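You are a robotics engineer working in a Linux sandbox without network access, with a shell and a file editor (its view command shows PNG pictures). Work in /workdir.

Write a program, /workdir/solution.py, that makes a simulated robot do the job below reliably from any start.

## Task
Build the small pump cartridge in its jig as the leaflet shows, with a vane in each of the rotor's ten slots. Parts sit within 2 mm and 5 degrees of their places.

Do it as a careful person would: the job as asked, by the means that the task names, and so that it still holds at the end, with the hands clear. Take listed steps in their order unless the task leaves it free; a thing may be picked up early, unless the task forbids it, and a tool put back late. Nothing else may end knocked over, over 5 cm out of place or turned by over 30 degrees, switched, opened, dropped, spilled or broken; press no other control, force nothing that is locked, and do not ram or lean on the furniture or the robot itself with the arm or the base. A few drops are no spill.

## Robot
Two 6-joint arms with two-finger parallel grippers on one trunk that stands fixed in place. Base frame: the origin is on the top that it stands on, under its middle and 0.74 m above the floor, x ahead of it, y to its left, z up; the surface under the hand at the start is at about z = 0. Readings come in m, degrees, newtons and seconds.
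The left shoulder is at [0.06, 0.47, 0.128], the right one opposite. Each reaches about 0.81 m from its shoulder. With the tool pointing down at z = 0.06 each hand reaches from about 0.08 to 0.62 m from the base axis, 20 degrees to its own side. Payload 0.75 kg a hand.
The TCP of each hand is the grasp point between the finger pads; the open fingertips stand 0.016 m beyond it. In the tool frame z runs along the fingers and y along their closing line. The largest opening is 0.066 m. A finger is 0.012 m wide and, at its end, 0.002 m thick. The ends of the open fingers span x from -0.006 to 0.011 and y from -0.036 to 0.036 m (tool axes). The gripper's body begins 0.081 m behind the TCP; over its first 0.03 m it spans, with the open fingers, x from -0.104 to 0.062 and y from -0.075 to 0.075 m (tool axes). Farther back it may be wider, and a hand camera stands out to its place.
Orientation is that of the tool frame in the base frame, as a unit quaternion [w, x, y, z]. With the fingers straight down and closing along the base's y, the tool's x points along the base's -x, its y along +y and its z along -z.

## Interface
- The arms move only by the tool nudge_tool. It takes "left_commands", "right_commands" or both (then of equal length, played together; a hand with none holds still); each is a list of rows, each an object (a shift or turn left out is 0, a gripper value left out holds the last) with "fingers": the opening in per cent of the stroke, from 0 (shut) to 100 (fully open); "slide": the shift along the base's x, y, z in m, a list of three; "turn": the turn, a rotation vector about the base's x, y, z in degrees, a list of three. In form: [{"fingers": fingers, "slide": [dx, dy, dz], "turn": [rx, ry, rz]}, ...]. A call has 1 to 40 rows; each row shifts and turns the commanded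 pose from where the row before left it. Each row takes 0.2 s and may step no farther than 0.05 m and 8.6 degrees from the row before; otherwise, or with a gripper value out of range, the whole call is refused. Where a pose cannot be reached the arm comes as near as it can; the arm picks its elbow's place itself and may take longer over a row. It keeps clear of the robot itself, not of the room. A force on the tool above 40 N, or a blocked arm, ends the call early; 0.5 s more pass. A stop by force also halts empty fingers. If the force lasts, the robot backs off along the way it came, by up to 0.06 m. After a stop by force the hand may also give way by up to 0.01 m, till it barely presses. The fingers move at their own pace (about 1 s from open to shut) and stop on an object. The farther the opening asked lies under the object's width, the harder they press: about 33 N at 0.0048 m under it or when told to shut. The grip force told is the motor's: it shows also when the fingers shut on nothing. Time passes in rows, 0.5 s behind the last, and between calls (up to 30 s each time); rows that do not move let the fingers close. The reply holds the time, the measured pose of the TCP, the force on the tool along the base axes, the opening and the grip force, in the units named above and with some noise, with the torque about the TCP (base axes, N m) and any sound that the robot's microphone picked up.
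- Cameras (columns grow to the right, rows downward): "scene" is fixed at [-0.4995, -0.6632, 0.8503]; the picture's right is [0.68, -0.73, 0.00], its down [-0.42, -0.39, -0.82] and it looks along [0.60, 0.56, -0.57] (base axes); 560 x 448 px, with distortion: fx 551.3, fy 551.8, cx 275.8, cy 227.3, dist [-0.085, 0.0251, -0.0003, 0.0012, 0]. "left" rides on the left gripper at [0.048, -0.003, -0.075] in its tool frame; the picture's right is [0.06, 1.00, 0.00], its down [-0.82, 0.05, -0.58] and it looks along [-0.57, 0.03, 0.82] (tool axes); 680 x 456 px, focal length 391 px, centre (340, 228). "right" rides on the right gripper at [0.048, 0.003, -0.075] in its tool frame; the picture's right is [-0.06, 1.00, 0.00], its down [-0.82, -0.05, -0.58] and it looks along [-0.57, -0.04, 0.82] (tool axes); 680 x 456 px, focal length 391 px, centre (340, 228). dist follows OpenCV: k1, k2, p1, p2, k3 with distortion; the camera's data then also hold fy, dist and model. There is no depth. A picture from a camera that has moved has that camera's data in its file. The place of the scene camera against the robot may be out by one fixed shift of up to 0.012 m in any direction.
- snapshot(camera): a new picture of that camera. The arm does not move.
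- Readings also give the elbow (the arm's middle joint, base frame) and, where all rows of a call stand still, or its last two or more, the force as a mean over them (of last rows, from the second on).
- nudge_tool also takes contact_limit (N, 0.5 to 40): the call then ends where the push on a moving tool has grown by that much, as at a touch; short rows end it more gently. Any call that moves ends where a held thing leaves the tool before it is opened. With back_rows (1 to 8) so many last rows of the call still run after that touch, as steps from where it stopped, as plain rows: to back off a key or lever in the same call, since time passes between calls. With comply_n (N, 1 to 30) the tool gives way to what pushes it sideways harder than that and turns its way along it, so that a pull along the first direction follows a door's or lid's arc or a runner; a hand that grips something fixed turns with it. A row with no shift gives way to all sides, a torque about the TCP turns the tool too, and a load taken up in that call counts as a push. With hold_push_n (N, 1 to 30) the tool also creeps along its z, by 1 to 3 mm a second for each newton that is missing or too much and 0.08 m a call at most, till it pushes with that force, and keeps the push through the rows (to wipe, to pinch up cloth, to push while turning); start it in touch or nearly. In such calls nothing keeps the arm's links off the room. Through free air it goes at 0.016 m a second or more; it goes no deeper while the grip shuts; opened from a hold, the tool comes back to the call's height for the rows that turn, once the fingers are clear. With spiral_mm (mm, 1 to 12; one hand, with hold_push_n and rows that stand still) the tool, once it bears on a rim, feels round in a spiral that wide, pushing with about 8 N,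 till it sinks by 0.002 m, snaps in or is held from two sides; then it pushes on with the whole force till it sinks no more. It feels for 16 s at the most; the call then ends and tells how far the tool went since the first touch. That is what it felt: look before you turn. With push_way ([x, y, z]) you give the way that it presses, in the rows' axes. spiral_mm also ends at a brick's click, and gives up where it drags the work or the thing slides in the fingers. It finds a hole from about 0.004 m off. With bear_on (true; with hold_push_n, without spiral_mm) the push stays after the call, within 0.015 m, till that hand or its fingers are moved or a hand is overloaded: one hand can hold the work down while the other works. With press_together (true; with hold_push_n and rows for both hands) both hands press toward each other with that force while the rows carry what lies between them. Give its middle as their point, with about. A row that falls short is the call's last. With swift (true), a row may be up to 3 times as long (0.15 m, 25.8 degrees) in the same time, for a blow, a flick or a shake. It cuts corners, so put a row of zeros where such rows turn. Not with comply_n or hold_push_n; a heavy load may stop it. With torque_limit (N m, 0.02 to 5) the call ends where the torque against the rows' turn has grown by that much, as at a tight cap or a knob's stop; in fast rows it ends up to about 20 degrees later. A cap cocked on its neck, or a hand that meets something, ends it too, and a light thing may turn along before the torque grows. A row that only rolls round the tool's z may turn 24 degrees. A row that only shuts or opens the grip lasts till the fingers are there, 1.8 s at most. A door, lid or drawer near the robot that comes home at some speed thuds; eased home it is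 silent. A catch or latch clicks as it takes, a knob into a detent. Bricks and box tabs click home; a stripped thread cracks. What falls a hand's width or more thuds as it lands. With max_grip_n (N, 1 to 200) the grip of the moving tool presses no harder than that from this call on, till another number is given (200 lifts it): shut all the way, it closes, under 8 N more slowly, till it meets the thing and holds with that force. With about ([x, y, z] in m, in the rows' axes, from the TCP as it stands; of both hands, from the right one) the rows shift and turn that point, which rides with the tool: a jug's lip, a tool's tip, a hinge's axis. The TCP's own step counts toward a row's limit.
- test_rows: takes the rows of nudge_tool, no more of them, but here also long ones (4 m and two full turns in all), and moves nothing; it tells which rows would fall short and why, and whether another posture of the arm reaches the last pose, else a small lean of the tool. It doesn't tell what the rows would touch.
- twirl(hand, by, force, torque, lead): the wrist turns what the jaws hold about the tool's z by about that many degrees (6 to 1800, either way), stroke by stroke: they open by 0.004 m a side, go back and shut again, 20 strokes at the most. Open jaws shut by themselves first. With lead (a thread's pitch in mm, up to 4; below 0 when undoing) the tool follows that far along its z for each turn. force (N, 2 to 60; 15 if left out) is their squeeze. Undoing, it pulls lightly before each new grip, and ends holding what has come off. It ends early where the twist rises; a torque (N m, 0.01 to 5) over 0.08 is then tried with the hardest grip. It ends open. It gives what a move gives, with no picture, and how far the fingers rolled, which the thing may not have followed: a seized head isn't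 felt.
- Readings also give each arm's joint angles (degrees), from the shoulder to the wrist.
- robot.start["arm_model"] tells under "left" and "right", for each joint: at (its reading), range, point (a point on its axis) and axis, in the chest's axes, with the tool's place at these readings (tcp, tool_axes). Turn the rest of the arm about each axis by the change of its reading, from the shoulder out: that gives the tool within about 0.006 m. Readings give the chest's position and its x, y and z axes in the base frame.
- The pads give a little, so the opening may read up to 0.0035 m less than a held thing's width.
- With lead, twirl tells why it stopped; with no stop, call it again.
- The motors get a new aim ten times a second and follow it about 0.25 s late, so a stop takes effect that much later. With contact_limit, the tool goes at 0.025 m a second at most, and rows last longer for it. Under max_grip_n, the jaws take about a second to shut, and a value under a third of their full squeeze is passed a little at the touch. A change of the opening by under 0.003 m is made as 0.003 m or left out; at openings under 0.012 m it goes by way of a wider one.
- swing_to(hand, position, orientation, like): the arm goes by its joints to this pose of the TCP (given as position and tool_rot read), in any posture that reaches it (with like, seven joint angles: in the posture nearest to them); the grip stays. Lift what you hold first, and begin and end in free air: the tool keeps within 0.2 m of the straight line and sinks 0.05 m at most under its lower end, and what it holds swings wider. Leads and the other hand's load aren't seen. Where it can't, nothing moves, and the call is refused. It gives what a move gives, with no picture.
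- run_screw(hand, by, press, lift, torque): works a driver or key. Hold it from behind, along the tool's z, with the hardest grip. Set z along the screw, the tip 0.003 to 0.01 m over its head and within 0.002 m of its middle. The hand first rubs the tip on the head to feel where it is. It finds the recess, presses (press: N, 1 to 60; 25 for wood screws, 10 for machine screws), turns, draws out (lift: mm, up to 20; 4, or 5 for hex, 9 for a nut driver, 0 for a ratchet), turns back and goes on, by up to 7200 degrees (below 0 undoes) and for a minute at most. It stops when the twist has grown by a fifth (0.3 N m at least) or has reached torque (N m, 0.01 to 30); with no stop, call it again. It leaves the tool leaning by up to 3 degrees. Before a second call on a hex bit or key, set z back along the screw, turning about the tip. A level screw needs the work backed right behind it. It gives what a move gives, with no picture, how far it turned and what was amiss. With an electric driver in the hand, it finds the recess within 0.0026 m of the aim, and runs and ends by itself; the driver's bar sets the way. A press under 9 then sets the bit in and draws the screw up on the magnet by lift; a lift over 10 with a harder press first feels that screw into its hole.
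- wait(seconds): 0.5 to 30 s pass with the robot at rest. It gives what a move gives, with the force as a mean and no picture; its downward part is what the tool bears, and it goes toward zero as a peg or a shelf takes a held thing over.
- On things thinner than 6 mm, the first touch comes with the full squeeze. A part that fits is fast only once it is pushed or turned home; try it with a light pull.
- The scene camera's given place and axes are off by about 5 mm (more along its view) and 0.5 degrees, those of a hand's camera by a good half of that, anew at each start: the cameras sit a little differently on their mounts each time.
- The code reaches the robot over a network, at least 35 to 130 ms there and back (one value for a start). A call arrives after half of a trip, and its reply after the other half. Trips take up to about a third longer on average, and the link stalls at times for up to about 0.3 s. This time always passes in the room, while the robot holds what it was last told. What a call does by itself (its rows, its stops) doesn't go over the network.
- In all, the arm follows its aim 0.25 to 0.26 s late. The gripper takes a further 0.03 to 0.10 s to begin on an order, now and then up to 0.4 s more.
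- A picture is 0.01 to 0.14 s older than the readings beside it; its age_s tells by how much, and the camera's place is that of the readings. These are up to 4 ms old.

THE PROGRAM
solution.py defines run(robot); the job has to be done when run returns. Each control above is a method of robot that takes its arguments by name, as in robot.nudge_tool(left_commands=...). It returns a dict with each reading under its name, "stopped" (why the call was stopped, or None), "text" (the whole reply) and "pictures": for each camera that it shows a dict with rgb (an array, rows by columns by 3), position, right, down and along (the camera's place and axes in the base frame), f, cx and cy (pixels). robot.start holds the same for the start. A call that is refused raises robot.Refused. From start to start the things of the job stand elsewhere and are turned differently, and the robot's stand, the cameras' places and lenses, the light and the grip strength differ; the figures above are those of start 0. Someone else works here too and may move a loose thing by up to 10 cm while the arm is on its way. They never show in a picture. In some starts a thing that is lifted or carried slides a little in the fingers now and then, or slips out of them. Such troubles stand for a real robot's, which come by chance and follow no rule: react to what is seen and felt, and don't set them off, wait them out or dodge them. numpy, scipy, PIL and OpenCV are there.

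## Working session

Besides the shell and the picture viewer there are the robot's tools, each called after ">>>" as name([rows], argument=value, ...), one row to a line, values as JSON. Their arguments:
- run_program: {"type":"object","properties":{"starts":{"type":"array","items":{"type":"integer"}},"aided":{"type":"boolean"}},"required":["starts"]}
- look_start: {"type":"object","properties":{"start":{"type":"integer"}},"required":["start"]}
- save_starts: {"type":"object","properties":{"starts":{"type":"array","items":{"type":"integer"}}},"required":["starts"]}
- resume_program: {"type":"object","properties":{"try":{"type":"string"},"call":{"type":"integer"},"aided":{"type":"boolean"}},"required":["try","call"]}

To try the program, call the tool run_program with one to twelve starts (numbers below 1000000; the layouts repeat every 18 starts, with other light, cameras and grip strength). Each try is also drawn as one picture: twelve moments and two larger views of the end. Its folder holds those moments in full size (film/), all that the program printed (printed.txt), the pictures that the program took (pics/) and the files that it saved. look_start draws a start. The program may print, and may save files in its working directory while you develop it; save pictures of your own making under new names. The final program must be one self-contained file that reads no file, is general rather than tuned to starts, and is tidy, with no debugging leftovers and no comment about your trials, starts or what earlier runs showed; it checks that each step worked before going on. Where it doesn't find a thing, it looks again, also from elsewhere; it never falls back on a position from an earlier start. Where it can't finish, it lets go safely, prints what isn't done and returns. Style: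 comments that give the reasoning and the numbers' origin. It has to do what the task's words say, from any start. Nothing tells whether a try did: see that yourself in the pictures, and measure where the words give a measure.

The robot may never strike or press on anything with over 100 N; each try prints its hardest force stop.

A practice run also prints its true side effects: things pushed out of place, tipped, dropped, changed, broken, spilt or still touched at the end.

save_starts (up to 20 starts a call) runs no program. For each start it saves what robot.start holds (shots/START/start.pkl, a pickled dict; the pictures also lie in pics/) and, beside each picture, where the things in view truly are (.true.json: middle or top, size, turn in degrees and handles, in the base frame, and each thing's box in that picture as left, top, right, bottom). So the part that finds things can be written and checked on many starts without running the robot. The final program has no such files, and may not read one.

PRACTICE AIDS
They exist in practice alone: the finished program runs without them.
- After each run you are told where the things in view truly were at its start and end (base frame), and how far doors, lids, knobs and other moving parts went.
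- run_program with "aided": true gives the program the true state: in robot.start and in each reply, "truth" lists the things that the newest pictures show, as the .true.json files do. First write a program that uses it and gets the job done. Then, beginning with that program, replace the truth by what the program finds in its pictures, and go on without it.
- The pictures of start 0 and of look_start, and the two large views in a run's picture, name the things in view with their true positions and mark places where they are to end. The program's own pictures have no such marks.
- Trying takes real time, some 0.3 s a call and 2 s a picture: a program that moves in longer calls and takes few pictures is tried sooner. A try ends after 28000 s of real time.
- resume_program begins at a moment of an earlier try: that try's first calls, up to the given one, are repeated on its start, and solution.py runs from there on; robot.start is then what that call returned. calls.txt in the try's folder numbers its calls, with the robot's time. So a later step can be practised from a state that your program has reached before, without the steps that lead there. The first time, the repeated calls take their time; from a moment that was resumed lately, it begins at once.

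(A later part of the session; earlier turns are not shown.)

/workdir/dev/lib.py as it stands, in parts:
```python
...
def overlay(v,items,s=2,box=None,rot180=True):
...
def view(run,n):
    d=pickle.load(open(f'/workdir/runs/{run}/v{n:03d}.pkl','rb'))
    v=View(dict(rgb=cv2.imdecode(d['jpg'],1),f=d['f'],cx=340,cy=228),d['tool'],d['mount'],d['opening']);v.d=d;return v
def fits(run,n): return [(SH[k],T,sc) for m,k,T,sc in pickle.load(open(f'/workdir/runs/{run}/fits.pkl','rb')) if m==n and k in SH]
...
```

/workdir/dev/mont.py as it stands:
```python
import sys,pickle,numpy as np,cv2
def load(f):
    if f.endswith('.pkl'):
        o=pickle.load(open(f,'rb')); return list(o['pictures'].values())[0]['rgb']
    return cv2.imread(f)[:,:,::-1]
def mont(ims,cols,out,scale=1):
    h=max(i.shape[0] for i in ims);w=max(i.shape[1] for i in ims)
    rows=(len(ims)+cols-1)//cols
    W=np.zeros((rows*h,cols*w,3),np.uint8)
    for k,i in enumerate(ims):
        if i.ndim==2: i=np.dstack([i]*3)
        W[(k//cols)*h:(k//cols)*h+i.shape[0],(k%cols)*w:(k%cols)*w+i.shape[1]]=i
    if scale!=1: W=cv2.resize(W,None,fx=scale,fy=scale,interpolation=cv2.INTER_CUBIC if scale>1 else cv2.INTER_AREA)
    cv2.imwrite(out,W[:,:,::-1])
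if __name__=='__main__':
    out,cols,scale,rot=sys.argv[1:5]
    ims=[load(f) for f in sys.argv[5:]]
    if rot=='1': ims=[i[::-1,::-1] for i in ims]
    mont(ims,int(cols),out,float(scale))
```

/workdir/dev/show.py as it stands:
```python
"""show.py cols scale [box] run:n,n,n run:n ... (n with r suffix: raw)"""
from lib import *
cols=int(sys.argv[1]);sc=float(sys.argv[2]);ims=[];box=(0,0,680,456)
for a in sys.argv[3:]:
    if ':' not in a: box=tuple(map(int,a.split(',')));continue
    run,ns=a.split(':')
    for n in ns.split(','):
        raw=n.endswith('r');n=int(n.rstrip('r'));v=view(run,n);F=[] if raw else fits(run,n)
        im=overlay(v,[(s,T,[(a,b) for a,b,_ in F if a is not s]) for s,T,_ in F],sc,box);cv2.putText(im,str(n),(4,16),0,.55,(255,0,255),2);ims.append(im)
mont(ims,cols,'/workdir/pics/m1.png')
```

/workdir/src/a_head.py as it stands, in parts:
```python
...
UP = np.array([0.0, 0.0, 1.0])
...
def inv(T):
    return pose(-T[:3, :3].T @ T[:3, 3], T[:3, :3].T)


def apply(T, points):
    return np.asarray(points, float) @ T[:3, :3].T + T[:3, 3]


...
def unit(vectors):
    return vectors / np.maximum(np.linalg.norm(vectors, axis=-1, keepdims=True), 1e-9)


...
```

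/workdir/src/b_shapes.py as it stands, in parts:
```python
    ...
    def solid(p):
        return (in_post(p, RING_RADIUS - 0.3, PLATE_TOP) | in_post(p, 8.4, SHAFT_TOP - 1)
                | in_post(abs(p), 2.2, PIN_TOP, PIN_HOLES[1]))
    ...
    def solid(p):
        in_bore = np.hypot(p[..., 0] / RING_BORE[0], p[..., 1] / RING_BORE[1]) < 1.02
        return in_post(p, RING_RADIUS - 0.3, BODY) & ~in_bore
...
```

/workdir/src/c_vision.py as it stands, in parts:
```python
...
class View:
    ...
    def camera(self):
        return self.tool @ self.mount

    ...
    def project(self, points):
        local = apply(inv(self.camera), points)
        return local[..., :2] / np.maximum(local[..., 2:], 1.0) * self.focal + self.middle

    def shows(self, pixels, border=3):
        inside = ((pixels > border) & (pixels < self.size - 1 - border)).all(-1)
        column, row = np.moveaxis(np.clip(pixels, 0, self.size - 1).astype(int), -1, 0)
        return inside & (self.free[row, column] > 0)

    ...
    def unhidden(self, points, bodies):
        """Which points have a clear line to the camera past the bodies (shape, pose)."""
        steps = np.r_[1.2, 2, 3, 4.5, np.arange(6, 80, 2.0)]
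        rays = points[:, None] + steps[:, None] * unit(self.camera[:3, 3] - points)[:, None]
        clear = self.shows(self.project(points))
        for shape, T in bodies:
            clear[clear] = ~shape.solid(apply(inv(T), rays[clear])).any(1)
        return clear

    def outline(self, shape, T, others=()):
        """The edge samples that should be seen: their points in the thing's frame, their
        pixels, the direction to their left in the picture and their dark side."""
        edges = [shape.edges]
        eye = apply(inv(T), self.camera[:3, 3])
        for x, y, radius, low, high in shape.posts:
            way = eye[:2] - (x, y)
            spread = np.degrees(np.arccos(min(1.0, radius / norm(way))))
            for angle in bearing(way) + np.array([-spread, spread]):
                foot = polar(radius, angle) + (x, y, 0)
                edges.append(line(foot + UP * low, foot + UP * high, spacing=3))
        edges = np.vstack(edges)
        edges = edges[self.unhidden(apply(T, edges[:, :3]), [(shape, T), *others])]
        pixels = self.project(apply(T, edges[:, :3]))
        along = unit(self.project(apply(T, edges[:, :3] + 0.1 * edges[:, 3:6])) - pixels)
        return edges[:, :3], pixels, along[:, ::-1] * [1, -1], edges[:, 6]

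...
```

View /workdir/pics/m1.png

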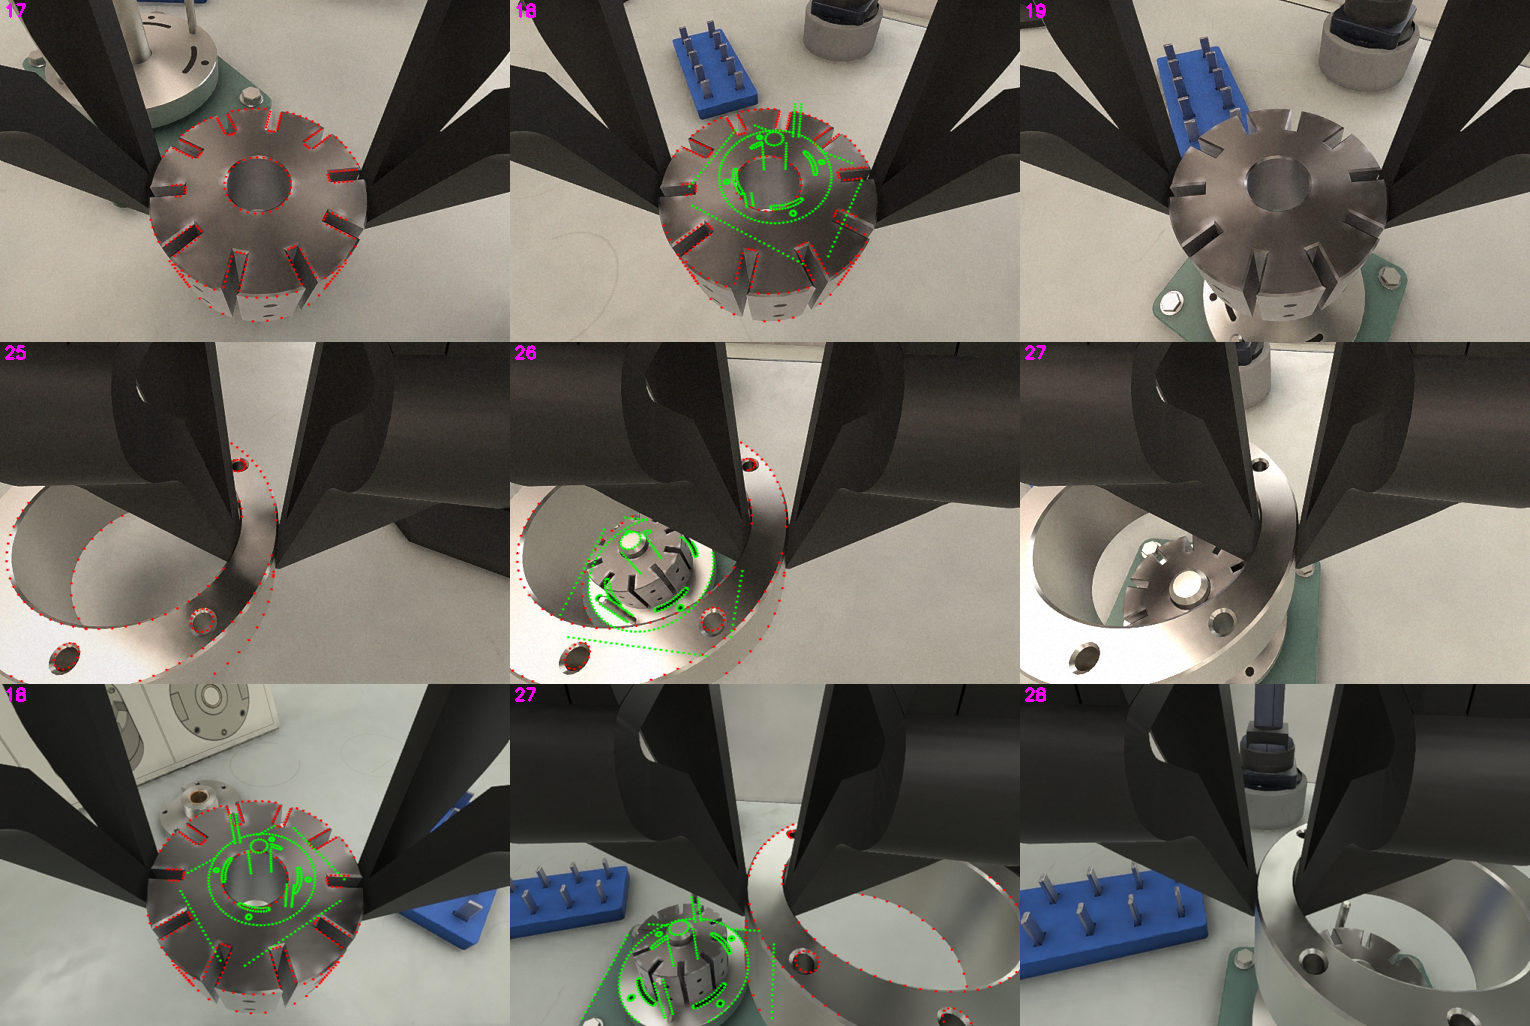

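```bash
cd /workdir && python3 - <<'E'
p='src/c_vision.py';s=open(p).read()
old=s[s.index("        steps = np.r_[1.2, 2, 3"):s.index("    def outline(")]
s=s.replace(old,'''        ways = unit(self.camera[:3, 3] - points)
        clear = self.shows(self.project(points))
        for shape, T in bodies:
            first = np.maximum(((apply(T, UP * 20) - points) * ways).sum(1) - 55, 0)
            rays = points[:, None] + (first[:, None] + np.r_[1.2, 2, 3, 4.5, 6:110:2])[..., None] * ways[:, None]
            clear[clear] = ~shape.solid(apply(inv(T), rays[clear])).any(1)
        return clear

''')
open(p,'w').write(s)
E
cat > dev/t4.py <<'E'
from lib import *
ims=[]
for run,n in(('013_start6',12),('013_start0',12),('013_start6',22),('013_start0',31)):
    v=view(run,n);F=fits(run,n);it=[(s,T,[(a,b) for a,b,_ in F if a is not s]) for s,T,_ in F]
    c=v.project(apply(F[0][1],UP*45)).astype(int);ims.append(overlay(v,it,2.7,(c[0]-140,max(0,c[1]-110),c[0]+140,max(0,c[1]-110)+230)))
mont(ims,2,'/workdir/pics/m1.png')
E
cd dev; python3 t4.py
```

```text
(no output)
```

View /workdir/pics/m1.png

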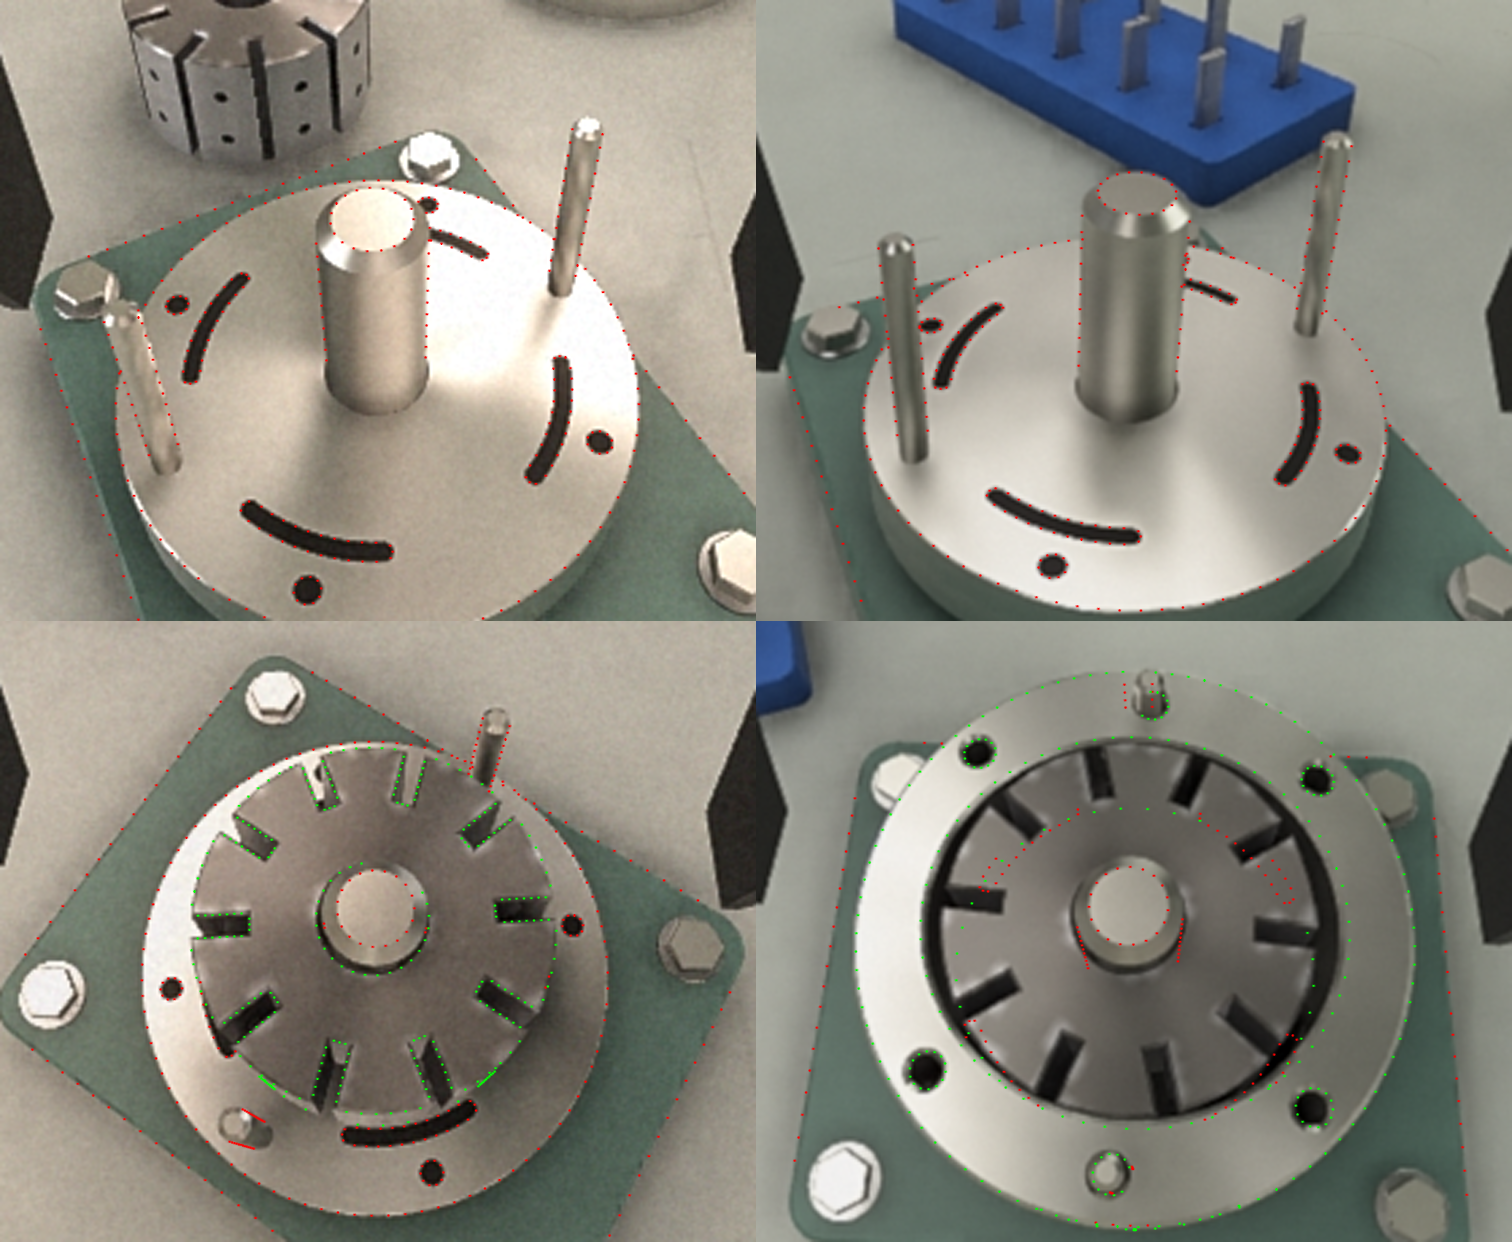

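```bash
cd /workdir && sed -n '46,62p;86,100p' runs/013_start6/moves.txt | cut -c1-150; echo; sed -n '82,98p' runs/013_start0/moves.txt | cut -c1-150; python3 dev/show.py 2 0.9 013_start6:35r,36r,37r,34r
```

```text
46 t108.7 l (293.6 160.5 56.6) F[-1.  1.  2.] w66.0 g0 sent 1 [-1.1 -0.4  0.8  0.1  0.1 -0.2]  
47 t109.7 l (292.0 160.2 56.5) F[-1.  3. -0.] w66.0 g0 sent 1 [-1.  -0.5  1.   0.  -0.1 -0.1]  
48 t111.7 l (293.0 157.5 36.6) F[-0. -2.  4.] w66.0 g0 sent 6 [  0.6  -0.1 -22.9   0.    0.    0. ]  
49 t112.8 l (291.7 160.2 32.8) F[ 2. -3.  3.] w66.0 g0 sent 1 [-0.4  2.6 -3.   0.1 -0.  -0. ]  
50 t114.0 l (291.6 160.3 32.5) F[ 2. -2.  6.] w61.6 g33 sent 0  op0.0 
51 t114.8 l (291.6 160.3 32.5) F[ 1. -2.  6.] w61.6 g32 sent 0   
52 t117.3 l (286.5 167.5 59.9) F[  1.  -1. -12.] w61.6 g33 sent 8 [ 0.  0. 45.  0.  0.  0.]  
53 t118.1 l (286.6 167.3 60.2) F[  0.  -2. -13.] w61.6 g33 sent 0   
54 t121.1 l (352.0 89.0 166.4) F[ -8.  11. -10.] w61.6 g33 sent 9 [ 61.3 -75.7 100.3  -1.9  -1.8 -19.2]  
55 t122.0 l (352.0 88.9 166.4) F[ -7.  10. -10.] w61.6 g33 sent 0   
56 t124.6 l (271.9 44.0 135.0) F[-1.  0. -4.] w61.6 g33 sent 8 [-79.3 -43.9 -36.2   1.1   1.4   0.4]  
57 t125.4 l (271.9 44.1 134.8) F[-1.  2. -4.] w61.6 g33 sent 0   
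58 t126.8 l (271.3 44.7 121.5) F[-1.  1. -3.] w61.6 g33 sent 2 [ -0.3   0.8 -15.7   0.3   0.4   0.1]  
59 t127.8 l (271.4 44.3 117.0) F[ 2. -3. -4.] w61.6 g33 sent 1 [ 0.4  0.1 -2.4 -0.4  0.  -0. ]  
60 t128.9 l (270.7 44.0 116.8) F[ 1. -0. -4.] w61.6 g32 sent 1 [ 0.3  0.6  2.1 -0.   0.1 -0.1]  
61 t129.9 l (271.1 45.5 116.7) F[-2.  4. -6.] w61.6 g33 sent 1 [ 1.   0.9  2.2  0.2 -0.3  0.1]  
62 t130.9 l (271.3 46.4 116.8) F[-4.  7. -8.] w61.6 g33 sent 1 [ 0.6 -0.6  2.4 -0.3 -0.2  0.2]  
86 t181.1 l (235.4 360.3 71.5) F[  1.   0. -14.] w11.9 g33 sent 8 [ 0.  0. 45.  0.  0.  0.]  
87 t181.9 l (235.6 360.1 71.8) F[  1.   0. -14.] w11.9 g32 sent 0   
88 t185.7 l (305.3 141.9 161.9) F[ -5.   9. -11.] w11.9 g33 sent 13 [  65.9 -218.6   92.7   -2.4   -1.8  -16.8]  
89 t186.5 l (305.3 141.8 162.0) F[ -6.   8. -11.] w11.9 g33 sent 0   
90 t188.8 l (268.2 90.7 127.4) F[-4.  9. -9.] w11.9 g33 sent 6 [-34.5 -52.7 -33.5  -0.1   0.3  -0. ]  
91 t189.6 l (268.5 89.8 127.3) F[ -4.  10. -10.] w11.9 g33 sent 0   
92 t190.8 l (270.3 84.8 122.1) F[ 0. -2. -4.] w11.9 g33 sent 1 [ 1.6 -0.8 -9.9 -0.4  0.3 -0. ]  
93 t191.8 l (271.2 88.2 117.9) F[-1.  1. -5.] w11.9 g34 sent 1 [-0.2  4.2 -4.7  0.9  0.3 -0.1]  
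94 t192.8 l (270.7 88.8 116.5) F[ 1.  0. -4.] w11.9 g33 sent 1 [-1.1  0.8 -0.5  0.2 -0.   0.1]  
95 t193.9 l (270.4 90.2 114.4) F[ 2. -4. -4.] w11.9 g34 sent 1 [-0.6  0.2  0.9 -0.  -0.3  0.1]  
96 t194.9 l (269.9 90.8 114.3) F[ -2.   3. -10.] w11.9 g33 sent 1 [-0.3 -1.3  3.1 -0.3 -0.1 -0.1]  
97 t195.9 l (269.5 90.4 114.7) F[ -3.   6. -11.] w11.9 g33 sent 1 [ 0.2 -1.9  3.2 -0.6 -0.2  0.1]  
98 t197.0 l (269.5 89.6 114.8) F[ -0.   1. -10.] w11.9 g34 sent 1 [ 0.6 -1.5  2.8 -0.6 -0.2  0.1]  
99 t198.0 l (270.0 89.2 115.3) F[ -0.  -1. -11.] w11.9 g33 sent 1 [ 0.6 -0.7  2.7 -0.4 -0.2  0.1]  
100 t199.7 l (271.2 85.0 115.6) F[ 3. -6. -6.] w11.9 g33 sent 4 [ 0.1 -0.2 -6.8  0.   0.   0. ]  

82 t197.2 l (159.9 94.6 37.7) F[ 1. -2.  4.] w30.0 g0 sent 5 [  0.3   0.2 -19.2   0.    0.    0. ]  
83 t198.6 l (160.6 94.5 37.2) F[1. 0. 6.] w12.3 g33 sent 0  op0.0 
84 t199.3 l (160.6 94.5 37.2) F[ 2. -0.  5.] w12.3 g33 sent 0   
85 t201.7 l (158.4 101.0 62.3) F[ -0.  -1. -14.] w12.3 g33 sent 8 [ 0.  0. 45.  0.  0.  0.]  
86 t202.5 l (158.6 100.9 62.7) F[  0.  -1. -13.] w12.3 g33 sent 0   
87 t207.0 l (338.4 108.2 172.5) F[-10.  11. -12.] w12.3 g33 sent 17 [179.3  11.9 104.4  -1.2   2.5 -46.5]  
88 t207.8 l (338.6 108.0 172.7) F[-10.  10. -11.] w12.3 g33 sent 0   
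89 t210.4 l (280.5 12.4 129.1) F[ -8.  15. -11.] w12.3 g33 sent 9 [-58.9 -94.9 -42.    1.4  -3.   -1.2]  
90 t211.2 l (280.6 12.3 129.2) F[ -8.  15. -11.] w12.3 g33 sent 0   
91 t212.2 l (280.5 10.9 118.7) F[ 2. -3. -5.] w12.3 g33 sent 1 [-1.4 -0.6 -9.  -0.2  0.1  0.6]  
92 t213.2 l (279.3 11.9 116.1) F[  6. -10.  -6.] w12.3 g33 sent 1 [-1.3  0.8  1.5 -0.1  0.2 -0.1]  
93 t214.1 l (278.5 11.6 115.1) F[  8. -13.  -7.] w12.3 g33 sent 1 [-0.1 -0.2  4.  -0.4 -0.  -0.1]  
94 t215.1 l (278.4 11.7 115.2) F[  7. -14.  -8.] w12.3 g33 sent 1 [ 0.7  0.1  5.1 -0.3 -0.4 -0.2]  
95 t216.1 l (278.5 12.7 116.2) F[  3.  -7. -12.] w12.3 g32 sent 1 [ 0.8 -0.   5.  -0.3 -0.4  0.1]  
96 t217.0 l (279.0 11.9 120.6) F[  1.  -2. -14.] w12.3 g33 sent 1 [ 0.7 -1.   4.  -0.5 -0.3  0.1]  
97 t218.8 l (279.5 11.1 116.0) F[ 10. -17.  -6.] w12.3 g33 sent 5 [ 0.2 -0.2 -9.4  0.   0.   0. ]  
98 t219.5 l (279.5 11.1 116.2) F[  9. -15.  -7.] w12.3 g33 sent 0   
```

View /workdir/pics/m1.png

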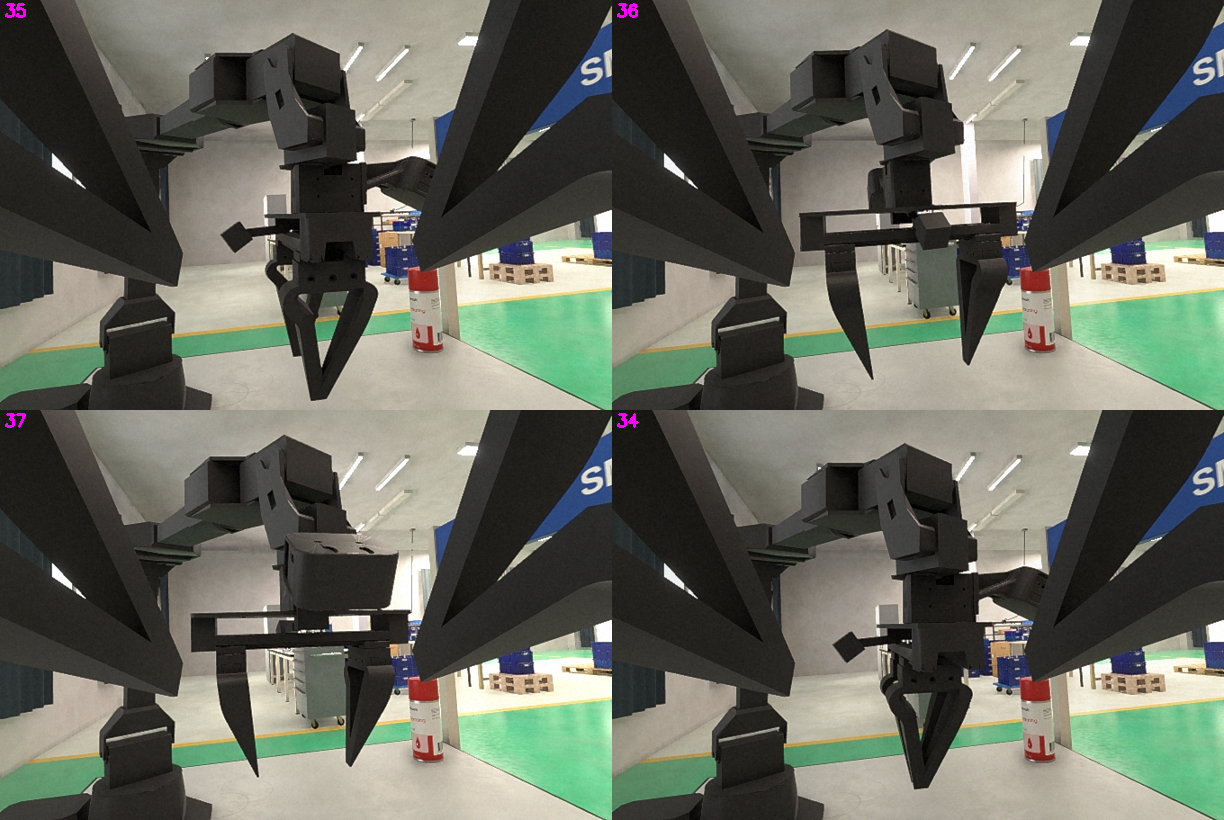

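```bash
cd /workdir && ls && wc -l src/* dev/*
```

```text
dev
pics
runs
shots
solution.py
src
start0
    99 src/a_head.py
   161 src/b_shapes.py
   183 src/c_vision.py
   217 src/d_arm.py
    96 src/e_bench.py
   151 src/f_parts.py
    51 dev/base.py
     5 dev/build.sh
     3 dev/cover.pkl
     7 dev/crop.py
    11 dev/e1.py
    23 dev/e2.py
    21 dev/e3.py
    15 dev/e4.py
    33 dev/e5.py
    25 dev/e6.py
    43 dev/e7.py
    51 dev/finger.pkl
    16 dev/g1.py
    20 dev/g2.py
    14 dev/g3.py
    10 dev/g4.py
    52 dev/g5.py
    26 dev/g6.py
   142 dev/geo.py
    46 dev/harness.py
    13 dev/layouts.py
    26 dev/lib.py
    19 dev/mont.py
     5 dev/plate.pkl
     2 dev/ring.pkl
     5 dev/rotor.pkl
    22 dev/s1.py
     9 dev/s2.py
    28 dev/s3.py
    10 dev/show.py
    18 dev/t1.py
     8 dev/t2.py
    20 dev/t3.py
     6 dev/t4.py
    12 dev/x1.py
    16 dev/x2.py
    14 dev/x3.py
  1754 total
```

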